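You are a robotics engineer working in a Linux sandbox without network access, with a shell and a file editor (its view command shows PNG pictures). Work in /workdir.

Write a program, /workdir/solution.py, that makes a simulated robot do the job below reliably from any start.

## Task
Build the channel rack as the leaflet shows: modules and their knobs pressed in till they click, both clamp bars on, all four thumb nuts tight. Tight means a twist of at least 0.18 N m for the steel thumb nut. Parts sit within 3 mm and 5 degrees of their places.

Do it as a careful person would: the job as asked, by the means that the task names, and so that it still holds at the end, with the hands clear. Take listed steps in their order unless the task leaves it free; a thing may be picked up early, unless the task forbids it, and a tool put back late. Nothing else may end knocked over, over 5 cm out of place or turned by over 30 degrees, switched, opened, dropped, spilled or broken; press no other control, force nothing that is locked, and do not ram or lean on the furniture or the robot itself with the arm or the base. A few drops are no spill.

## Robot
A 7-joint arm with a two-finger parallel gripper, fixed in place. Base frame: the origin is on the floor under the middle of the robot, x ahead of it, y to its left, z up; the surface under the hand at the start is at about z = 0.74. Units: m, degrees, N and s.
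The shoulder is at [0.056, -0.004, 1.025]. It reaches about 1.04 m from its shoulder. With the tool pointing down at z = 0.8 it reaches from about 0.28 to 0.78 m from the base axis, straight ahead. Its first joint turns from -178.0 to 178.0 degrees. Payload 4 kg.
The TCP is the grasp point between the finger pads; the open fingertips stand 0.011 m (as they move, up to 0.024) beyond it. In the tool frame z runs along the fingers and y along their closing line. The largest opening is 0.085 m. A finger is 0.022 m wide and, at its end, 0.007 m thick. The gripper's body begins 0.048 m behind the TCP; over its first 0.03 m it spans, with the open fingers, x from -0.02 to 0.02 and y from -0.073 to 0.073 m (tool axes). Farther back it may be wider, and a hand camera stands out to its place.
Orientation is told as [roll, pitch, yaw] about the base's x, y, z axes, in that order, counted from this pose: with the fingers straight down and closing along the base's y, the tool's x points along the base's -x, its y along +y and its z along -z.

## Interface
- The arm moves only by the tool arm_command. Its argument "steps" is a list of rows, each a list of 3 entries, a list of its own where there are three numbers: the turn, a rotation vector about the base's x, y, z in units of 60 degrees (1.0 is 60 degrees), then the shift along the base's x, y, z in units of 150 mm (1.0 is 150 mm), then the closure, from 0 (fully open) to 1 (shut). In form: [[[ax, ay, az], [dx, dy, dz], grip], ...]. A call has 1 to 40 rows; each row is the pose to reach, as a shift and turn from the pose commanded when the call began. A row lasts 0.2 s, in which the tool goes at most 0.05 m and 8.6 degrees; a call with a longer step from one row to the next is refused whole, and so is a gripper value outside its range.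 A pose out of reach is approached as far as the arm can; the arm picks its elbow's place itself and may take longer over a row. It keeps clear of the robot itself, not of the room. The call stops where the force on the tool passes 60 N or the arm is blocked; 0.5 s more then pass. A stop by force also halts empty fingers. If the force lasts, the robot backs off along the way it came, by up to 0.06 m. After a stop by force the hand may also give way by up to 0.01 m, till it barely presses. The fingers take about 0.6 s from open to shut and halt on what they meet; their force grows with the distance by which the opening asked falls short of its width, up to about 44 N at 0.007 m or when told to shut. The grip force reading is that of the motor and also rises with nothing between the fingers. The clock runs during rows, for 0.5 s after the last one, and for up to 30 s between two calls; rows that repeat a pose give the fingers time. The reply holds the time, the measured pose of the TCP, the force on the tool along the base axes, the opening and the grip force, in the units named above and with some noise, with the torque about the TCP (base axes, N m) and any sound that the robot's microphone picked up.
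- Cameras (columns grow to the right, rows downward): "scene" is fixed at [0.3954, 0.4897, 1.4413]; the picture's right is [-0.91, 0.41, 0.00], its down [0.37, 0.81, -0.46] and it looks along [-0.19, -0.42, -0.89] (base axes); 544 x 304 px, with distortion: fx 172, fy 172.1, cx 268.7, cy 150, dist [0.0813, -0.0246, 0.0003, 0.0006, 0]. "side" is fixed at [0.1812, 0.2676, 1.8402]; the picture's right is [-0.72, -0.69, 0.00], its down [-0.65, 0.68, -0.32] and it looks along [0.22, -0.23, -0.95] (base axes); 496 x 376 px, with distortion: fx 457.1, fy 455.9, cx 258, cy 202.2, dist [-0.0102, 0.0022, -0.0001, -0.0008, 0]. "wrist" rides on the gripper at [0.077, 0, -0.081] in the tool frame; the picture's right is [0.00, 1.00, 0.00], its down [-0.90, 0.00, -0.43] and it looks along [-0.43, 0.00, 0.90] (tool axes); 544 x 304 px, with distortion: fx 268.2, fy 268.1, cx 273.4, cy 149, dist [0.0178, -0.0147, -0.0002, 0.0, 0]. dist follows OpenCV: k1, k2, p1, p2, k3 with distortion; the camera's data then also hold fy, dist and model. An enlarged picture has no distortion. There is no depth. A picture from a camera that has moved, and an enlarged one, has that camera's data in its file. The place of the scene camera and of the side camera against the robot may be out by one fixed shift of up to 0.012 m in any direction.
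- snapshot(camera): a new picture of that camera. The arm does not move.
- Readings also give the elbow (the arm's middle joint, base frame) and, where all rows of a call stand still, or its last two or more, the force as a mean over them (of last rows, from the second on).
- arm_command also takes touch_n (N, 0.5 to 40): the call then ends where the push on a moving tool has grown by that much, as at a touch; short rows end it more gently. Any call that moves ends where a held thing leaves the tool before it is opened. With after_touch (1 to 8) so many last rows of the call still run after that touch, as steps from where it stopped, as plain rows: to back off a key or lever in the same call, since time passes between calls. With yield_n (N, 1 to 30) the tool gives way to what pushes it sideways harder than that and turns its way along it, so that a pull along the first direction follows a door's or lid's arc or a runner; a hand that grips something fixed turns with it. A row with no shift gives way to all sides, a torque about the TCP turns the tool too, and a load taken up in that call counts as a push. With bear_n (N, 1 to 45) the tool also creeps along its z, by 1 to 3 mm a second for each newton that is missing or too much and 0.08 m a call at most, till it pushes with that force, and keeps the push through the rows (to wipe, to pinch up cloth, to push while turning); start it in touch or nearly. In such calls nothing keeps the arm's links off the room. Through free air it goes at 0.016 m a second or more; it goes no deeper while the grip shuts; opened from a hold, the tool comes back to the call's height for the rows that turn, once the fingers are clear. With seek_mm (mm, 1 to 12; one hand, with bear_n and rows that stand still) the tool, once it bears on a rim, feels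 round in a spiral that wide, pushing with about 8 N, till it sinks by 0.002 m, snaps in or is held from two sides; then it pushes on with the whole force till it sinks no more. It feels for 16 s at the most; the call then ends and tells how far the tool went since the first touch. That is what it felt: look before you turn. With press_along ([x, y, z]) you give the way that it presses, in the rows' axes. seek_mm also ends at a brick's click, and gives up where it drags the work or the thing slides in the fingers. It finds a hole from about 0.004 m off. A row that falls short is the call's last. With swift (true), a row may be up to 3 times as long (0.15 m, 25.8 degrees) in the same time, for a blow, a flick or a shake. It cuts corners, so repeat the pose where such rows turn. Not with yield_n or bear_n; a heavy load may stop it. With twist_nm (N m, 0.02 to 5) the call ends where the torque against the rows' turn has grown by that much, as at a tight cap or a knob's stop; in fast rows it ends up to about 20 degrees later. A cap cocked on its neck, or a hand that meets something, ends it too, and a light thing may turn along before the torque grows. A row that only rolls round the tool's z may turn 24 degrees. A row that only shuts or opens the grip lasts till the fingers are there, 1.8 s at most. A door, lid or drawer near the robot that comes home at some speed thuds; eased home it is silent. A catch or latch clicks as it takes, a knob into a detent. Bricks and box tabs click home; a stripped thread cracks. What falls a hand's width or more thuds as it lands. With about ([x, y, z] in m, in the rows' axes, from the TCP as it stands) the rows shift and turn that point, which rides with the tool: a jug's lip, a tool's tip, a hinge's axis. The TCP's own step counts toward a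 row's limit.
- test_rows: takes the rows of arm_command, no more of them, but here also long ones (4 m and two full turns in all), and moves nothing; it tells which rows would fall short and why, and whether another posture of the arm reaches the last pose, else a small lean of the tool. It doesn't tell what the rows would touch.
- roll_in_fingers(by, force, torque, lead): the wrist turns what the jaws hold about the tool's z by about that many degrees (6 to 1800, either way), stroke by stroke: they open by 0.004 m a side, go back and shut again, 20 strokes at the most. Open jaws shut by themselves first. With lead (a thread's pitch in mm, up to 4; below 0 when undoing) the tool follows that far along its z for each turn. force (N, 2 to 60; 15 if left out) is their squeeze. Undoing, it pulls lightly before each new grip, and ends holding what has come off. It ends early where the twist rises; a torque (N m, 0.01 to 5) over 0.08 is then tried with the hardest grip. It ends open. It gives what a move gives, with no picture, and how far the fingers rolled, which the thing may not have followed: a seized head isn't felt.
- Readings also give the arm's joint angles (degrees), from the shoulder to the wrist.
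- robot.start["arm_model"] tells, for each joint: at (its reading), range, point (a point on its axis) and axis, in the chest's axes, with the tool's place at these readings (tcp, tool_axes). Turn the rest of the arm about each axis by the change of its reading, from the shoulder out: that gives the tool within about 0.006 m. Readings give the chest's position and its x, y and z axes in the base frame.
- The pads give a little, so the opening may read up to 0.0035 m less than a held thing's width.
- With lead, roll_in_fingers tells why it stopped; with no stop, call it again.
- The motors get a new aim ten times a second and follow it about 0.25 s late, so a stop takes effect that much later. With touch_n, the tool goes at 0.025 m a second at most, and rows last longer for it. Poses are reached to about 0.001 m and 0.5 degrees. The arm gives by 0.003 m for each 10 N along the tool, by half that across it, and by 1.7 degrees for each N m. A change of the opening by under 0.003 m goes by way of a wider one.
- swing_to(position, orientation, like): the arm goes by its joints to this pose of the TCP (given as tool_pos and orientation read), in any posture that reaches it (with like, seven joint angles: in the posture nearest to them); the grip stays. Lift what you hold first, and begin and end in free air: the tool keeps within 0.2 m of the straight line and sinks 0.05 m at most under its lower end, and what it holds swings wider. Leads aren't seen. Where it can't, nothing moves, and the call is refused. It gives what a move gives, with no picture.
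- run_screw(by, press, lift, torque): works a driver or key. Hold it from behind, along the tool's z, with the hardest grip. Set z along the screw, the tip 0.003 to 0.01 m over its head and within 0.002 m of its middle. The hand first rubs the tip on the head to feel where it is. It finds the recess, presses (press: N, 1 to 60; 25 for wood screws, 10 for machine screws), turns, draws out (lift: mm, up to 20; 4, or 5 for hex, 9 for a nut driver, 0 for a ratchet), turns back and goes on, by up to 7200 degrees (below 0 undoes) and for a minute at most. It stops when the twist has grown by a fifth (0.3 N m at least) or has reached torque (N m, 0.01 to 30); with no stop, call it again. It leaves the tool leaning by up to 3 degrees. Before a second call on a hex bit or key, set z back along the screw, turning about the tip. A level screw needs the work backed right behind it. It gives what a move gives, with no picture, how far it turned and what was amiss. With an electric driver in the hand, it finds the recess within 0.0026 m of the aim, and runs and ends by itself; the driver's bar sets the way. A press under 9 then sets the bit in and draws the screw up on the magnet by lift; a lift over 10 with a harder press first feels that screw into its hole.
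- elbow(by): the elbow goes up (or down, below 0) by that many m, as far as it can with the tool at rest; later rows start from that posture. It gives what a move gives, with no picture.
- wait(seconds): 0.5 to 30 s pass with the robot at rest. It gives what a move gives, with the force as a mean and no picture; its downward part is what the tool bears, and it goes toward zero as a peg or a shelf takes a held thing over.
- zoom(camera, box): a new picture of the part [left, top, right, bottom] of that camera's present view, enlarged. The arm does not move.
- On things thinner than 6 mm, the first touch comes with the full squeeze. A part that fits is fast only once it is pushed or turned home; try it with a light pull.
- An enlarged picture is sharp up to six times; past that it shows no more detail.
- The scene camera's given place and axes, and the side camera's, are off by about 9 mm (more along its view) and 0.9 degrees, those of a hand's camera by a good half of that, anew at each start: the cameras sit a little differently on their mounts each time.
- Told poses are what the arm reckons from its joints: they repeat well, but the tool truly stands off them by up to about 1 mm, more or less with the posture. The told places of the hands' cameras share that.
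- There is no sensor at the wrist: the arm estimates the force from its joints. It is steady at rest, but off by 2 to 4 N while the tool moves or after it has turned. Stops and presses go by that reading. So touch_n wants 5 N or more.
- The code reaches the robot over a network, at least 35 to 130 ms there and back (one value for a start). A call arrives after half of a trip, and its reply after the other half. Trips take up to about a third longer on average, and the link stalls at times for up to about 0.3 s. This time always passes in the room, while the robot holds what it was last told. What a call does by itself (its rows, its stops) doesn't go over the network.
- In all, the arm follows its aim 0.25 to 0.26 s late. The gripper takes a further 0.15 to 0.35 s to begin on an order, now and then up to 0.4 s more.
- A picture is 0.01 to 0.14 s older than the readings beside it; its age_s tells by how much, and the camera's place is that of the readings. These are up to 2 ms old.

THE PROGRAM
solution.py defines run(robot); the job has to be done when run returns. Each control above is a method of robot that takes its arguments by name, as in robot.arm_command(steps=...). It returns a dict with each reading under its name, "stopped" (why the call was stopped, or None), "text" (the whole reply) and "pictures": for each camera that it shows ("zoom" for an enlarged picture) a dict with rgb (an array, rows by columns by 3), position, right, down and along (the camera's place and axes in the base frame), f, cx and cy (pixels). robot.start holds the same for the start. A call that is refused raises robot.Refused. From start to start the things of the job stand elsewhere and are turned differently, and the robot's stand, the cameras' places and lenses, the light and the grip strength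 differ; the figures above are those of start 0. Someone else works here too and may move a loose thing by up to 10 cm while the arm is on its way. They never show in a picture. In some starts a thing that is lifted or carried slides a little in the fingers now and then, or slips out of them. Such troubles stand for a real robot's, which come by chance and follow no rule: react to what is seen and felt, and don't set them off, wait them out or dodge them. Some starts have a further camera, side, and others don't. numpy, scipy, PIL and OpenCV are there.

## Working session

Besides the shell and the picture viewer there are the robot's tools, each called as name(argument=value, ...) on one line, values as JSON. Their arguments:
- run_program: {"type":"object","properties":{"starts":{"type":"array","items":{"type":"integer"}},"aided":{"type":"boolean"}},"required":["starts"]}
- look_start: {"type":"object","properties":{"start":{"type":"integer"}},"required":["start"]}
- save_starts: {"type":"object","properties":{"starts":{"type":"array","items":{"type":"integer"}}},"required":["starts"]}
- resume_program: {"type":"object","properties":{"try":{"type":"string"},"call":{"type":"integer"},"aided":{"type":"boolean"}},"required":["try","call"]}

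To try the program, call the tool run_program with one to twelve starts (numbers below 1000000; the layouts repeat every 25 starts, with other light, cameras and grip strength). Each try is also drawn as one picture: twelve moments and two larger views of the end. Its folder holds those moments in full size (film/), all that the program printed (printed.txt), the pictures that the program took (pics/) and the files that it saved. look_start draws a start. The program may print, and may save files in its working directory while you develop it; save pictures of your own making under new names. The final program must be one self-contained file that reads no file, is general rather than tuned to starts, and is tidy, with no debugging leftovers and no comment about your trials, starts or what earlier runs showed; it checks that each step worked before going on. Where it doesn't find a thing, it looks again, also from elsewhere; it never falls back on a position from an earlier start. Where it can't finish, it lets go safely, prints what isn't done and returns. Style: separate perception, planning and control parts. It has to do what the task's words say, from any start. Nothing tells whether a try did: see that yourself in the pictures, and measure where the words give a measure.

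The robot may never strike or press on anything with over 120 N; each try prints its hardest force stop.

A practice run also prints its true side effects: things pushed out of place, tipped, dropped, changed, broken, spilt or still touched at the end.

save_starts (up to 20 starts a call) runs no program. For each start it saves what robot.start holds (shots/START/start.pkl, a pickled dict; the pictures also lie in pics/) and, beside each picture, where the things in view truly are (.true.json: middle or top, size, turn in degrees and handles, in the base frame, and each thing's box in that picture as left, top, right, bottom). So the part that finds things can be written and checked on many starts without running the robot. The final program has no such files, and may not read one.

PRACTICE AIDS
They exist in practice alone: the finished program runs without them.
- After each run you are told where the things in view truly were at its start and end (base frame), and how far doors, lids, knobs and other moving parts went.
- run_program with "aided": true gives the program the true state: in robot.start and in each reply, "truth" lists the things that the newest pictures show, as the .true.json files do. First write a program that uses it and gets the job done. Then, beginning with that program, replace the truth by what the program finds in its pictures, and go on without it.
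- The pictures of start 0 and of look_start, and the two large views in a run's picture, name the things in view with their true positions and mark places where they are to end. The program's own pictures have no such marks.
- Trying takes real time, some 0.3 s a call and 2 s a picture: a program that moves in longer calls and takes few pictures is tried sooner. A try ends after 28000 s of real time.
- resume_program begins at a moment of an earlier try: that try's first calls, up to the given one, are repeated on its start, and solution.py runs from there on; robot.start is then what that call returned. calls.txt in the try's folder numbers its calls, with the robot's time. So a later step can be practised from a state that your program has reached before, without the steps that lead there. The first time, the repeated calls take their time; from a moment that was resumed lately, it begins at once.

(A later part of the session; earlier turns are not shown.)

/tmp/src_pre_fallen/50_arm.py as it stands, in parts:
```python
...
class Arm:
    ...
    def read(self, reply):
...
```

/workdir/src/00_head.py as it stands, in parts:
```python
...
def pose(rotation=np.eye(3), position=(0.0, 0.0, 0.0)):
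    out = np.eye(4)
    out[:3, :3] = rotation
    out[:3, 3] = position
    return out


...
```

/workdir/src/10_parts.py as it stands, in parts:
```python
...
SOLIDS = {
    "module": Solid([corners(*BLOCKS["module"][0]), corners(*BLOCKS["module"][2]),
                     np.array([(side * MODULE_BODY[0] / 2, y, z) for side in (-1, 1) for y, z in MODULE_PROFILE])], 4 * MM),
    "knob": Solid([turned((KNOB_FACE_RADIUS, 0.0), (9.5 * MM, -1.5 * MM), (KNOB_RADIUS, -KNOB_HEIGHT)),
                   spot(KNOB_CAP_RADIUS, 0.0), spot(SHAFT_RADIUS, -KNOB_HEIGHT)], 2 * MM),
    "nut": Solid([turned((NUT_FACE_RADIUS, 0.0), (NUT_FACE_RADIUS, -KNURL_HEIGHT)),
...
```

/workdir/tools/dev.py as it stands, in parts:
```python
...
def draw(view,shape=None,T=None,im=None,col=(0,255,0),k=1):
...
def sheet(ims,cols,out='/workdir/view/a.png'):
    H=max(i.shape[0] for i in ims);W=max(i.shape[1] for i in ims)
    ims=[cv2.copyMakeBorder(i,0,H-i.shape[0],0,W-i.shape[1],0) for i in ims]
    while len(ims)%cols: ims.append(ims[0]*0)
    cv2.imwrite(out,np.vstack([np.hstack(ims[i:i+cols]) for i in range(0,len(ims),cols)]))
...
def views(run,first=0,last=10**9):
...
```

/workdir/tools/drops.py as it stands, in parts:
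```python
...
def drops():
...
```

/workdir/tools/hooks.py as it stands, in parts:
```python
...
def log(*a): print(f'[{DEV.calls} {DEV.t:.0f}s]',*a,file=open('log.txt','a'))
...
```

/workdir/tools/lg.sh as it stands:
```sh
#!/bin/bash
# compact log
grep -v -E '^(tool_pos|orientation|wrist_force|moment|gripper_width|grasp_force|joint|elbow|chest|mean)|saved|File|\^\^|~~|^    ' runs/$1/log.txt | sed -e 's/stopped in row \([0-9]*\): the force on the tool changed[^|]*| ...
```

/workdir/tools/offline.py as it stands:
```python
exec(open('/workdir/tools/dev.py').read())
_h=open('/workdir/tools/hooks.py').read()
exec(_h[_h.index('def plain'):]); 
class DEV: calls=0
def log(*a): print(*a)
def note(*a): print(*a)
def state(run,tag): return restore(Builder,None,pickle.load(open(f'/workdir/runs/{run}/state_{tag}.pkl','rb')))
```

```bash
cd /workdir; for s in 100 103 104; do echo == $s; tools/lg.sh 033_start$s 175 | grep -v -E "close look|rack\?|calibrated|found|survey|in hand|bar look|bar rack|resting" | sed -e 's/np.float64//g' -e 's/array//g' -e 's/gripped.*\] /gripped /' | awk '/DROP/{p=1} p'; done; tail -12 runs/033_start101/log.txt | cut -c1-200
```

```text
== 100
[68 138s] DROP back left nut [ 600.06 -136.69 806.13 47.17 11.38 -21.53]
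[89 182s] examined nut 4 0.702135381491288 [ 566.6 -196.77 751.42 -1.85 1.58 -93.49] 2.431477485511688
[89 182s] TRUTH []
[89 182s] RESULT back left nut ok
[94 197s] gripped 20.0 4.999999999999992
[100 212s] DROP red knob [ 428.55 -449.85 802.49 -32.8 25.16 -13.94]
[111 232s] guesses [(0.66, ([ 306., -536., 766.]), 5), (0.56, ([ 271., -337., 764.]), 8), (0.55, ([ 435., -460., 752.]), 76)]
[122 273s] examined knob 4 0.3219392766123233 [ 300.12 -539.23 774.59 -1.36 -8.21 -41.05] 8.316152091015345
[123 287s] ODD cmd [-125.8, 58.8, -34.6, 96.9, 162.7, -61.5, -47.5]
[124 289s] ODD elbow [-106.3, 52.2, -2.2, 97.8, 139.4, -72.7, -25.7]
[124 289s] UNWIND [-106.3 52.2 -2.2 97.8 139.4 -72.7 -25.7]
[125 292s] ODD cmd [-105.7, 35.9, -1.2, 93.5, 140.6, -89.0, -38.6]
[137 328s] examined knob 4 0.33562216421832214 [ 266.57 -333.54 775.5 4.43 1.59 33.36] 4.707506605912141
[138 341s] ODD cmd [-112.7, 63.8, -51.5, 86.7, 168.0, -44.5, -79.7]
[139 344s] ODD cmd [-94.8, 70.0, -24.2, 59.1, 153.0, -76.5, -57.5]
[140 346s] ODD elbow [-86.6, 67.3, -4.1, 59.8, 136.0, -82.6, -48.8]
[140 346s] UNWIND [-86.6 67.3 -4.1 59.8 136. -82.6 -48.8]
[141 348s] ODD cmd [-86.4, 54.5, -3.7, 54.8, 135.1, -95.1, -61.5]
[153 382s] examined knob 4 0.7901190026946691 [ 439.4 -466.96 753.97 -87.91 -24.87 -149.92] 88.10742216363063
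[153 382s] TRUTH [('red knob', [0.436, -0.459, 0.754], 88)]
[157 397s] gripped 19.6 20.00000000000016
[165 422s] set down red knob [ 433.16 -443.67 764.7 -16.26 -7.61 -118.75]
[187 470s] examined knob 4 0.7945752662161123 [ 426.47 -443.36 762.4 0.86 -1.33 132.84] 1.5839701782090976
[187 470s] TRUTH [('red knob', [0.428, -0.443, 0.753], 0)]
[187 470s] RESULT red knob ok
[194 491s] gripped 12.0 0.0
[201 511s] DROP white module [ 506.19 -331.2 834.39 -0.27 41.1 -128.67]
[222 557s] examined module 4 0.6625307383744613 [ 509.55 -302.78 796.44 -0.09 0.06 -116.19] 109.0
[222 557s] TRUTH [('white power module', [0.511, -0.302, 0.781], 0)]
[222 557s] RESULT white module ok
[228 576s] gripped 25.6 10.000000000000012
[234 593s] DROP front right nut [ 467.18 -393.25 804.09 -46.97 -11.35 -49.1 ]
[256 640s] examined nut 4 0.6510205502095431 [ 461.65 -397.01 755.46 0.18 -0.06 -21.38] 188.4
[256 640s] TRUTH []
[256 640s] RESULT front right nut ok
[262 657s] gripped 19.2 4.999999999999992
[268 672s] DROP yellow knob [ 329.02 -347.42 812.93 -31.24 -30. -88.96]
[290 719s] examined knob 4 0.7878766500431559 [ 406.43 -357.11 762.41 0.72 -0.23 -149.3 ] 0.7571046045731177
[290 719s] TRUTH [('yellow knob', [0.408, -0.357, 0.753], 0)]
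[290 719s] RESULT yellow knob ok
[296 736s] gripped 12.0 0.0
[303 750s] DROP red module [376.51 252.36 843.22 0. 44.8 -54. ]
[315 771s] guesses [(0.67, ([358., 224., 764.]), 85), (0.56, ([528., 273., 829.]), 169), (0.5, ([371., 325., 817.]), 165), (0.43, ([508., 438., 814.]), 155
[316 792s] ODD cmd [-11.2, 41.2, 23.3, 125.5, 121.6, -73.7, -6.0]
[317 793s] ODD elbow [-15.7, 40.4, 17.0, 125.3, 123.1, -70.3, -8.3]
[317 793s] UNWIND [-15.7 40.4 17. 125.3 123.1 -70.3 -8.3]
[318 795s] ODD cmd [-13.2, 22.4, 19.2, 120.3, 131.6, -82.1, -28.0]
[328 829s] examined module 3 0.48598669469356537 [364.38 211.35 764.17 -0.65 88.06 -68.31] 88.06114570174647
[329 842s] ODD cmd [-27.5, 61.9, -44.2, 65.5, 167.7, -80.1, -69.3]
[330 844s] ODD elbow [-16.0, 55.3, -15.6, 66.2, 145.9, -86.4, -54.9]
[330 844s] UNWIND [-16. 55.3 -15.6 66.2 145.9 -86.4 -54.9]
[331 845s] ODD cmd [-15.6, 51.3, -15.2, 63.1, 144.7, -91.7, -59.1]
[342 876s] examined module 4 0.34330038272816205 [ 538.91 274.88 798.51 -172.69 13.32 95.67] 164.8367683057054
[343 890s] ODD cmd [10.7, 46.0, 17.6, 89.9, 127.7, -89.6, -31.5]
[344 892s] ODD cmd [10.8, 47.9, 16.9, 85.3, 131.0, -93.2, -30.6]
[344 892s] UNWIND [ 10.8 47.9 16.9 85.3 131. -93.2 -30.6]
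[345 894s] ODD cmd [11.0, 42.0, 17.3, 82.2, 131.9, -99.2, -36.9]
[358 932s] examined module 4 0.3018339205047359 [ 371.56 333.91 797.82 -170.23 2.66 -46.69] 169.88013060467247
[359 947s] ODD cmd [16.6, 65.9, 21.4, 44.7, 116.1, -103.5, -54.8]
[360 948s] ODD elbow [13.6, 65.4, 11.9, 44.4, 123.5, -100.2, -56.7]
[360 948s] UNWIND [ 13.6 65.4 11.9 44.4 123.5 -100.2 -56.7]
[361 950s] ODD cmd [13.3, 61.5, 12.1, 39.7, 122.5, -105.6, -63.4]
[373 984s] examined module 4 0.30006317462286225 [ 515.9 445.37 800.55 -170.44 17.36 -93.29] 160.2503298685466
[374 998s] ODD cmd [-25.7, 49.5, 46.3, 103.6, 130.4, -101.6, -2.4]
[375 1000s] ODD elbow [-41.2, 42.9, 20.5, 102.9, 138.5, -88.9, -14.6]
[375 1000s] UNWIND [-41.2 42.9 20.5 102.9 138.5 -88.9 -14.6]
[376 1001s] ODD cmd [-40.1, 34.1, 21.8, 99.3, 140.6, -98.0, -22.5]
[386 1038s] examined module 3 0.3753047436475754 [438.9 10.51 918.64 0.9 -18.87 179.18] 18.886345181593317
[386 1038s] TRUTH [('red preamp module', [0.359, 0.226, 0.764], 87)]
[386 1038s] RESULT red module missing
[388 1049s] TROUBLE back right nut it is not where it was seen
[399 1073s] gripped 16.8 19.122904308444717
[404 1082s] DROP back bar [354.11 -86.91 852.9 -0.19 0. -86.55]
[412 1106s] ODD cmd [-53.3, 46.7, 42.5, 96.5, 136.9, -105.0, -4.7]
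[413 1108s] ODD elbow [-66.4, 42.0, 20.2, 95.8, 143.8, -96.2, -15.4]
[413 1108s] UNWIND [-66.4 42. 20.2 95.8 143.8 -96.2 -15.4]
[414 1109s] ODD cmd [-65.8, 37.0, 21.0, 93.2, 144.6, -102.2, -19.6]
[424 1142s] examined bar 3 0.419336229541904 [399.3 -28.35 768.19 16. -0.54 -91.45] 16.004609991000844
[424 1142s] TRUTH [('clamp bar', [0.319, -0.05, 0.761], 0), ('clamp bar', [0.355, -0.087, 0.761], 0)]
[424 1142s] RESULT back bar ok
== 103
[64 138s] DROP back left nut [ 461.38 -380.74 799.74 -14.71 34.89 -68.14]
[65 139s] cmd 19 {} pos [ 457.7 -376.4 888. ] F [-1.4, 2.2, -1.6] M [-0.27, 0.06, -0.09] w 0.0598 | None | out of reach, approached as far as the arm can: row 3 (row 3: joint 
[65 139s] UNWIND [-44.5 69.6 -5. 24.1 4. 117.6 -1.1]
[66 140s] cmd 7 {} pos [ 453.8 -373.4 906.3] F [0.1, -0.1, -2.7] M [0.14, 0.17, -0.2] w 0.0598 | None | out of reach, approached as far as the arm can: row 3 (row 3: joint 6 a
[89 188s] examined nut 4 0.6139221528302069 [ 452.54 -372.01 757.97 -1.42 0.27 61.64] 1.448238773265644
[89 188s] TRUTH []
[89 188s] RESULT back left nut ok
[95 204s] gripped 20.4 19.999999999999993
[101 218s] DROP red knob [ 536.02 -458.17 799.06 42.05 -5.45 -30.49]
[115 251s] UNWIND [-88.5 88.2 -71.8 35.9 20.7 84.8 97.6]
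[127 280s] examined knob 4 0.8138340582018314 [ 538.35 -458.55 760.78 0.51 -1.03 165.56] 1.1488343412125142
[127 280s] TRUTH [('red knob', [0.54, -0.458, 0.753], 0)]
[127 280s] RESULT red knob ok
[133 297s] gripped 11.9 4.999999999999992
[140 319s] DROP white module [603.04 156.21 834.41 1.26 -39.93 -75.93]
[163 366s] examined module 4 0.5865091215009275 [611.71 149.81 796.26 0.05 0.24 -60.81] 0.24708261360406047
[163 366s] TRUTH [('white power module', [0.612, 0.151, 0.781], 0)]
[163 366s] RESULT white module ok
[168 384s] gripped 24.8 0.0
[174 398s] DROP front right nut [ 481.77 -414.45 794.7 -47.81 22.95 -23.88]
[196 446s] examined nut 4 0.6102510833221934 [ 475.39 -420.78 757.58 2.13 -0.97 -102.19] 2.3392835711046636
[196 446s] TRUTH []
[196 446s] RESULT front right nut ok
[202 464s] gripped 20.1 0.0
[208 480s] DROP yellow knob [ 423.89 -533.25 807.73 -27.8 -38.78 -105. ]
[230 524s] examined knob 4 0.7793674909550211 [ 419.04 -538.39 760.67 -1.16 0.63 -128.48] 1.3207330784275568
[230 524s] TRUTH [('yellow knob', [0.421, -0.538, 0.753], 0)]
[230 524s] RESULT yellow knob ok
[237 545s] gripped 11.9 0.0
[240 560s] ODD cmd [-3.5, 38.9, 5.0, 113.4, 16.7, -22.2, 75.7]
[241 561s] ODD cmd [-3.4, 38.9, 5.2, 113.5, 16.6, -22.4, 75.8]
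[242 563s] ODD wait [-3.4, 38.9, 5.2, 113.5, 16.6, -22.4, 75.8]
[243 564s] ODD cmd [-6.2, 31.5, 1.1, 111.3, 20.1, -12.5, 73.3]
[243 564s] DROP red module [722.55 -24.14 852.95 -0. -49. -1.9 ]
[254 583s] guesses [(0.64, ([671., 114., 818.]), 162), (0.55, ([489., -54., 806.]), 26), (0.54, ([521., -87., 867.]), 26), (0.46, ([480., -90., 799.]), 165
[265 621s] examined module 4 0.3602097410222759 [ 666.48 121.71 800.14 -173. 29.67 -50.24] 149.58805240166797
[266 635s] ODD cmd [-79.0, 57.4, -47.0, 87.2, 169.8, -71.4, -61.9]
[267 638s] ODD elbow [-54.8, 47.1, -1.9, 88.2, 140.6, -83.8, -35.3]
[267 638s] UNWIND [-54.8 47.1 -1.9 88.2 140.6 -83.8 -35.3]
[268 639s] ODD cmd [-54.4, 40.1, -1.2, 84.8, 140.4, -92.1, -41.7]
[281 675s] examined module 4 0.3917234806246772 [ 485.72 -116. 821.75 -14.33 7.82 -0.75] 16.29087081179369
[282 688s] ODD cmd [-79.8, 56.0, -52.3, 78.0, 170.5, -78.6, -70.4]
[283 690s] ODD elbow [-61.7, 45.5, -13.3, 79.0, 145.0, -87.6, -49.0]
[283 690s] UNWIND [-61.7 45.5 -13.3 79. 145. -87.6 -49. ]
[284 692s] ODD cmd [-61.6, 44.2, -13.1, 78.0, 144.7, -89.5, -50.4]
[295 724s] examined module 4 0.3868624720937012 [ 486.12 -68.37 786.92 178.71 8.01 -178.88] 171.8891846296653
[296 738s] ODD cmd [-39.5, 51.1, 33.2, 89.6, 124.7, -99.0, -20.2]
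[297 740s] ODD elbow [-47.3, 48.6, 19.4, 89.4, 130.7, -92.0, -25.4]
[297 740s] UNWIND [-47.3 48.6 19.4 89.4 130.7 -92. -25.4]
[298 741s] ODD cmd [-46.6, 40.7, 20.5, 85.8, 132.1, -99.8, -33.3]
[310 775s] examined module 4 0.3968681296011935 [ 483.21 -139.4 817.52 0.29 -5.86 179.92] 5.865787841046661
[311 788s] ODD cmd [-51.1, 60.0, -50.6, 80.8, 167.3, -58.2, -77.3]
[312 790s] ODD cmd [-38.1, 62.5, -35.8, 60.1, 161.6, -82.3, -66.5]
[313 791s] ODD elbow [-28.2, 58.1, -10.6, 60.6, 142.3, -88.5, -55.3]
[313 791s] UNWIND [-28.2 58.1 -10.6 60.6 142.3 -88.5 -55.3]
[314 793s] ODD cmd [-27.8, 53.6, -10.0, 57.2, 141.0, -94.4, -60.4]
[326 827s] examined module 4 0.3341561218947585 [ 661.53 116.9 801.48 -170.51 13.8 127.79] 163.30722632991998
[326 827s] TRUTH [('red preamp module', [0.772, -0.049, 0.78], 37)]
[326 827s] RESULT red module missing
[331 844s] gripped 24.8 0.0
[337 858s] DROP back right nut [ 534.73 -400.04 805.94 40.05 -20.27 -18.29]
[359 903s] examined nut 4 0.6250911367976147 [ 540.28 -396.35 757.51 0.99 4.09 155.06] 4.203702340768513
[359 903s] TRUTH []
[359 903s] RESULT back right nut ok
[368 926s] gripped 16.3 7.8043898904377205
[373 936s] DROP back bar [ 578.99 -146.14 853.72 0.1 -0.1 -91.51]
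[383 952s] guesses [(0.86, ([ 578., -148., 810.]), 169), (0.79, ([ 577., -196., 808.]), 9), (0.77, ([ 580., -103., 809.]), 170), (0.73, ([ 575., -245., 811
[395 991s] examined bar 4 0.7039287370010462 [ 577.52 -145.52 812.88 -1.15 0.22 88.38] 1.1683785043972046
[395 991s] TRUTH [('clamp bar', [0.419, -0.15, 0.761], 0), ('clamp bar', [0.579, -0.144, 0.809], 0)]
[401 1028s] gripped 16.0 1.1473486203695025
[410 1053s] set down bar [ 467.73 -150.78 765.08 0. 0.12 -89.9 ]
[429 1097s] examined bar 3 0.5041219429024727 [ 467.18 -151.61 765.64 -0.09 -0.16 -89.96] 188.4
[429 1097s] TRUTH [('clamp bar', [0.419, -0.15, 0.761], 0), ('clamp bar', [0.469, -0.151, 0.761], 0)]
[429 1097s] RESULT back bar ok
== 104
[63 132s] DROP back left nut [ 260.33 -577.53 803.03 -47.22 -4.97 -81.14]
[85 179s] examined nut 4 0.6821918876274773 [ 252.83 -579.51 759.08 0.48 0.13 -113.03] 0.4983979199676698
[85 179s] TRUTH []
[85 179s] RESULT back left nut ok
[90 194s] gripped 19.6 0.0
[96 207s] DROP red knob [ 178.79 -520.17 814.21 -50.6 -0.2 -76.2 ]
[120 258s] examined knob 4 0.802267919416013 [ 171.8 -524.04 762.26 -0.74 1. 161.6 ] 1.2430706161596667
[120 258s] TRUTH [('red knob', [0.172, -0.525, 0.753], 0)]
[120 258s] RESULT red knob ok
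[125 272s] gripped 12.0 29.999999999999993
[127 282s] cmd 40 {} pos [ 141.3 -554.7 934.2] F [-3.0, -0.8, -1.1] M [0.36, -0.14, -0.06] w 0.012 | None | out of reach, approached as far as the arm can: row 36 (row 36: joi
[127 282s] UNWIND [-91.6 67. -22.5 22.8 5.6 117.6 -31. ]
[128 284s] cmd 4 {} pos [ 141. -551.4 950.6] F [-2.7, 2.0, -2.1] M [0.05, -0.04, -0.2] w 0.012 | None | out of reach, approached as far as the arm can: row 2 (row 2: joint 6 a
[130 292s] cmd 30 {} pos [ 122.6 -498.4 1101.3] F [-4.8, 3.1, -1.1] M [0.06, -0.14, 0.19] w 0.012 | None | out of reach, approached as far as the arm can: row 13 (row 13: join
[130 292s] TROUBLE white module the arm can't get there
[131 293s] cmd 2 {} pos [ 122.5 -498.4 1101.4] F [-4.73, 3.16, 0.6] M [-0.04, -0.19, 0.22] w 0.0211 | None | heard: thud
[132 295s] cmd 17 {} pos [ 135.8 -509.7 1104.1] F [-7.0, 5.5, -0.1] M [-0.35, -0.43, 0.01] w 0.0391 | None | out of reach, approached as far as the arm can: row 3 (row 3: join
[132 295s] UNWIND [-67.6 43.9 26.1 35.1 -4.2 117.3 40.6]
[139 308s] gripped 25.2 0.0
[145 322s] DROP front right nut [ 191.92 -563.07 796.42 -48.8 0.1 -75.8 ]
[166 369s] examined nut 4 0.6886117225107939 [ 184.77 -562.04 759.11 -0.08 0.29 109.68] 0.29919170776928633
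[166 369s] TRUTH []
[166 369s] RESULT front right nut ok
[172 385s] gripped 20.4 4.999999999999992
[178 403s] DROP yellow knob [ 171.95 -467.22 802.04 0.11 41. -76.59]
[200 452s] examined knob 4 0.8193889389867368 [ 167.87 -451.59 762.43 -0.18 0.14 -161.44] 0.2251711649009375
[200 452s] TRUTH [('yellow knob', [0.168, -0.452, 0.753], 0)]
[200 452s] RESULT yellow knob ok
[206 467s] gripped 12.0 0.0
[210 479s] cmd 17 {} pos [632.6 -1.9 862.7] F [1.7, -1.1, -4.6] M [-0.06, 0.37, -0.24] w 0.012 | None | out of reach, approached as far as the arm can: row 12 (row 12: joint 6
[213 483s] cmd 4 {} pos [629.7 -2.5 882.6] F [2.8, -0.4, -1.4] M [-0.11, 0.44, -0.37] w 0.0595 | None | out of reach, approached as far as the arm can: row 2 (row 2: joint 6 a
[213 483s] DROP red module [ 642.76 -37.02 840.96 0.13 -37.6 -137.38]
[224 502s] guesses [(0.64, ([ 710., -176., 821.]), 163), (0.6, ([ 764., -133., 818.]), 165), (0.59, ([645., 3., 789.]), 45), (0.57, ([740., 31., 820.]), 15
[235 541s] examined module 4 0.3520236423482066 [ 713.82 -182.6 802.79 -175.17 18.17 -137.87] 161.21578000891165
[236 554s] ODD cmd [-65.4, 61.8, -47.8, 72.1, 164.5, -51.2, -86.0]
[237 556s] ODD elbow [-52.4, 53.8, -17.4, 72.8, 133.7, -60.7, -67.4]
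[237 556s] UNWIND [-52.4 53.8 -17.4 72.8 133.7 -60.7 -67.4]
[238 557s] ODD cmd [-51.4, 48.5, -15.5, 69.6, 134.0, -66.5, -73.6]
[250 586s] examined module 4 0.3559850221094878 [ 767.97 -130.17 800.44 -179.78 20.21 -136.97] 159.79065652940724
[251 598s] ODD cmd [-49.8, 66.7, -35.6, 56.5, 162.8, -81.8, -66.2]
[252 600s] ODD elbow [-40.5, 62.3, -10.3, 57.2, 142.1, -87.7, -55.1]
[252 600s] UNWIND [-40.5 62.3 -10.3 57.2 142.1 -87.7 -55.1]
[253 602s] ODD cmd [-39.9, 55.7, -9.3, 52.6, 140.2, -96.0, -62.2]
[265 637s] examined module 4 0.4392555420813353 [653.96 9.05 799.75 -44.72 2.1 -60.18] 44.75644401792218
[266 649s] ODD cmd [-57.3, 60.2, -50.8, 79.8, 165.6, -48.1, -85.0]
[267 651s] ODD elbow [-42.5, 50.6, -18.5, 80.5, 132.9, -59.0, -63.2]
[267 651s] UNWIND [-42.5 50.6 -18.5 80.5 132.9 -59. -63.2]
[268 653s] ODD cmd [-41.5, 45.0, -16.8, 77.3, 133.4, -65.1, -69.6]
[280 683s] examined module 4 0.3547772425024406 [ 742.66 28.39 806.71 -176.92 19.03 166.22] 160.73514891958584
[281 695s] ODD cmd [-64.8, 70.5, -39.4, 40.1, 165.8, -90.3, -74.1]
[282 697s] ODD elbow [-57.8, 66.5, -12.1, 40.8, 142.4, -94.8, -65.0]
[282 697s] UNWIND [-57.8 66.5 -12.1 40.8 142.4 -94.8 -65. ]
[283 698s] ODD cmd [-57.2, 63.4, -11.3, 36.1, 140.7, -100.4, -70.3]
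[295 732s] examined module 4 0.3673903832490417 [ 709.45 -185.62 805.87 -168.49 2.62 -143.81] 168.19588649343459
[295 732s] TRUTH [('red preamp module', [0.645, 0.002, 0.789], 46)]
[295 732s] RESULT red module missing
[300 748s] gripped 24.8 0.0
[303 754s] cmd 16 {} pos [ 201.2 -560.3 810. ] F [-0.4, 0.3, -1.0] M [0.1, -0.12, 0.12] w 0.0248 | None | out of reach, approached as far as the arm can: row 10 (row 10: joint
[306 758s] cmd 4 {} pos [ 201.1 -558.6 829. ] F [0.8, 0.4, -0.9] M [0.01, 0.0, 0.11] w 0.0595 | None | out of reach, approached as far as the arm can: row 2 (row 2: joint 6 at
[306 758s] DROP back right nut [ 199.6 -553.17 798.62 0.1 29.3 -75.9 ]
[307 760s] cmd 18 {} pos [ 195.9 -538. 904.4] F [-0.5, 1.3, -0.7] M [-0.21, -0.19, -0.05] w 0.0595 | None | out of reach, approached as far as the arm can: row 4 (row 4: joint
[307 760s] UNWIND [-76. 67.8 -0.7 23.6 0.6 117.3 -0.2]
[308 762s] cmd 6 {} pos [ 194. -533.6 922.9] F [0.3, 1.4, -0.5] M [-0.19, -0.01, 0.0] w 0.0595 | None | out of reach, approached as far as the arm can: row 3 (row 3: joint 6 a
[331 814s] examined nut 4 0.6817173439523448 [ 197.53 -543.63 759.11 0.52 0.15 14.33] 0.5396043389713642
[331 814s] TRUTH []
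[331 814s] RESULT back right nut ok
[340 840s] gripped 16.3 6.000000000000026
[346 850s] DROP back bar [ 411.85 -340.4 853.31 -0.1 -0.1 -144.5 ]
[356 866s] guesses [(0.84, ([ 414., -339., 811.]), 6), (0.83, ([ 447., -315., 819.]), 174), (0.82, ([ 385., -359., 812.]), 4), (0.76, ([ 479., -292., 815.]
[368 909s] examined bar 4 0.6799717669784435 [ 411.41 -340.56 813.24 -1.54 0.02 -144.66] 1.5416512848710693
[368 909s] TRUTH [('clamp bar', [0.332, -0.261, 0.761], 0), ('clamp bar', [0.411, -0.342, 0.809], 0)]
[373 946s] gripped 16.1 1.5415309658331742
[380 959s] set down bar [ 367.12 -295.98 765.33 -0.2 0.22 -134.7 ]
[400 1007s] examined bar 3 0.5494628951769279 [ 367.24 -296.39 765.52 2.95 -0.15 -134.68] 2.952663446972134
[400 1007s] TRUTH [('clamp bar', [0.332, -0.261, 0.761], 0), ('clamp bar', [0.367, -0.298, 0.761], 0)]
[405 1054s] gripped 16.3 2.948605975110717
[412 1065s] set down bar [ 367.23 -295.44 766.09 0. -0.05 -134.9 ]
[432 1113s] examined bar 3 0.5558533239212374 [ 367.08 -295.8 765.76 -4.01 0.2 45.03] 4.01059322900169
[432 1113s] TRUTH [('clamp bar', [0.332, -0.261, 0.761], 0), ('clamp bar', [0.367, -0.297, 0.761], 0)]
[437 1160s] gripped 16.3 4.005413843627415
[446 1185s] set down bar [ 367.41 -295.7 766.29 -0.2 0.2 -134.8 ]
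[466 1233s] examined bar 3 0.560846814185332 [ 368.08 -296.02 765.76 -2.83 0.15 45.19] 2.8348393660663467
[466 1233s] TRUTH [('clamp bar', [0.332, -0.261, 0.761], 0), ('clamp bar', [0.368, -0.297, 0.761], 0)]
[471 1279s] gripped 16.1 2.8308169462269754
[479 1303s] set down bar [ 367.19 -296.06 766.15 -0.1 -0.05 -134.6 ]
[499 1350s] examined bar 3 0.5565217806201127 [ 367.77 -295.77 765.87 4.07 -0.13 -134.69] 4.067418547103758
[499 1350s] TRUTH [('clamp bar', [0.332, -0.261, 0.761], 0), ('clamp bar', [0.368, -0.297, 0.761], 0)]
[504 1397s] gripped 16.3 4.065309049316058
[511 1409s] set down bar [ 366.99 -296.11 766.52 0.1 0.07 -134.8 ]
[531 1456s] examined bar 3 0.546251085504463 [ 366.93 -296.36 765.69 3.01 -0.16 -134.77] 3.009299417346352
[531 1456s] RESULT back bar fallen
[531 1456s] Traceback (most recent call last):
ValueError: list.remove(x): x not in list

[85 174s] RESULT back left nut ok
[88 191s] close look red knob d [-0.05  0.95 -0.04 -0.   -0.   -0.  ] sup 0.79 seen 1.00
[91 196s] gripped red knob [  1.33   0.    17.49 153.43 -37.76  39.23] 19.6 45.0
[92 197s] Traceback (most recent call last):
  File "solution.py", line 2581, in run
    tool=raised(place,rng.uniform(.03,.05))@inverse(w.load.seat)
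         ~~~~~~^^^^^^^^^^^^^^^^^^^^^^^^^^^^
  File "solution.py", line 98, in raised
    return shift(z=height) @ frame
           ~~~~~~~~~~~~~~~~^~~~~~~
ValueError: matmul: Input operand 1 does not have enough dimensions (has 0, gufunc core with signature (n?,k),(k,m?)->(n?,m?) requires 1)
```

```bash
cd /workdir && cat > tools/exam.py <<'EOF'
exec(open('/workdir/tools/drops.py').read())
def exams(run):
    """each examine call: kind, call, views, pose, score, last saved state"""
    out=[]; tag=None; L=open(f'/workdir/runs/{run}/log.txt').read().split('\n'); V=views(run)
    for l in L:
        if ' saved ' in l: tag=l.split()[-1]
        m=re.match(r'\[(\d+) \d+s\] examined (\w+) (\d) ([\d.]+) \[(.*?)\]',l)
        if m:
            p=np.array(m[5].split(),float); T=pose(Rotation.from_euler('xyz',p[3:],degrees=True).as_matrix(),p[:3]/1e3)
            out.append(dict(run=run,kind=m[2],call=int(m[1]),views=[v for v in V if v.call<=int(m[1])][-int(m[3]):],pose=T,score=float(m[4])/(1e3 if float(m[4])>2 else 1),tag=tag))
    return out
EOF
python3 - <<'EOF'
exec(open('/workdir/tools/exam.py').read())
E=exams('033_start100')+exams('033_start104'); ims=[]
for run,call in (('033_start100',328),('033_start104',265),('033_start100',424),('033_start100',89)):
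    e=next(e for e in E if e['run']==run and e['call']==call)
    row=[cv2.resize(draw(v,SOLIDS[e['kind']],e['pose']),None,fx=.7*544/v.rgb.shape[1],fy=.7*544/v.rgb.shape[1],interpolation=cv2.INTER_AREA) for v in e['views']]
    ims+=row+[row[0]*0]*(4-len(row)); print(e['views'][0].rgb.shape)
sheet(ims,4)
EOF
```

```text
(307, 544, 3)
(307, 544, 3)
(307, 544, 3)
(307, 544, 3)
```

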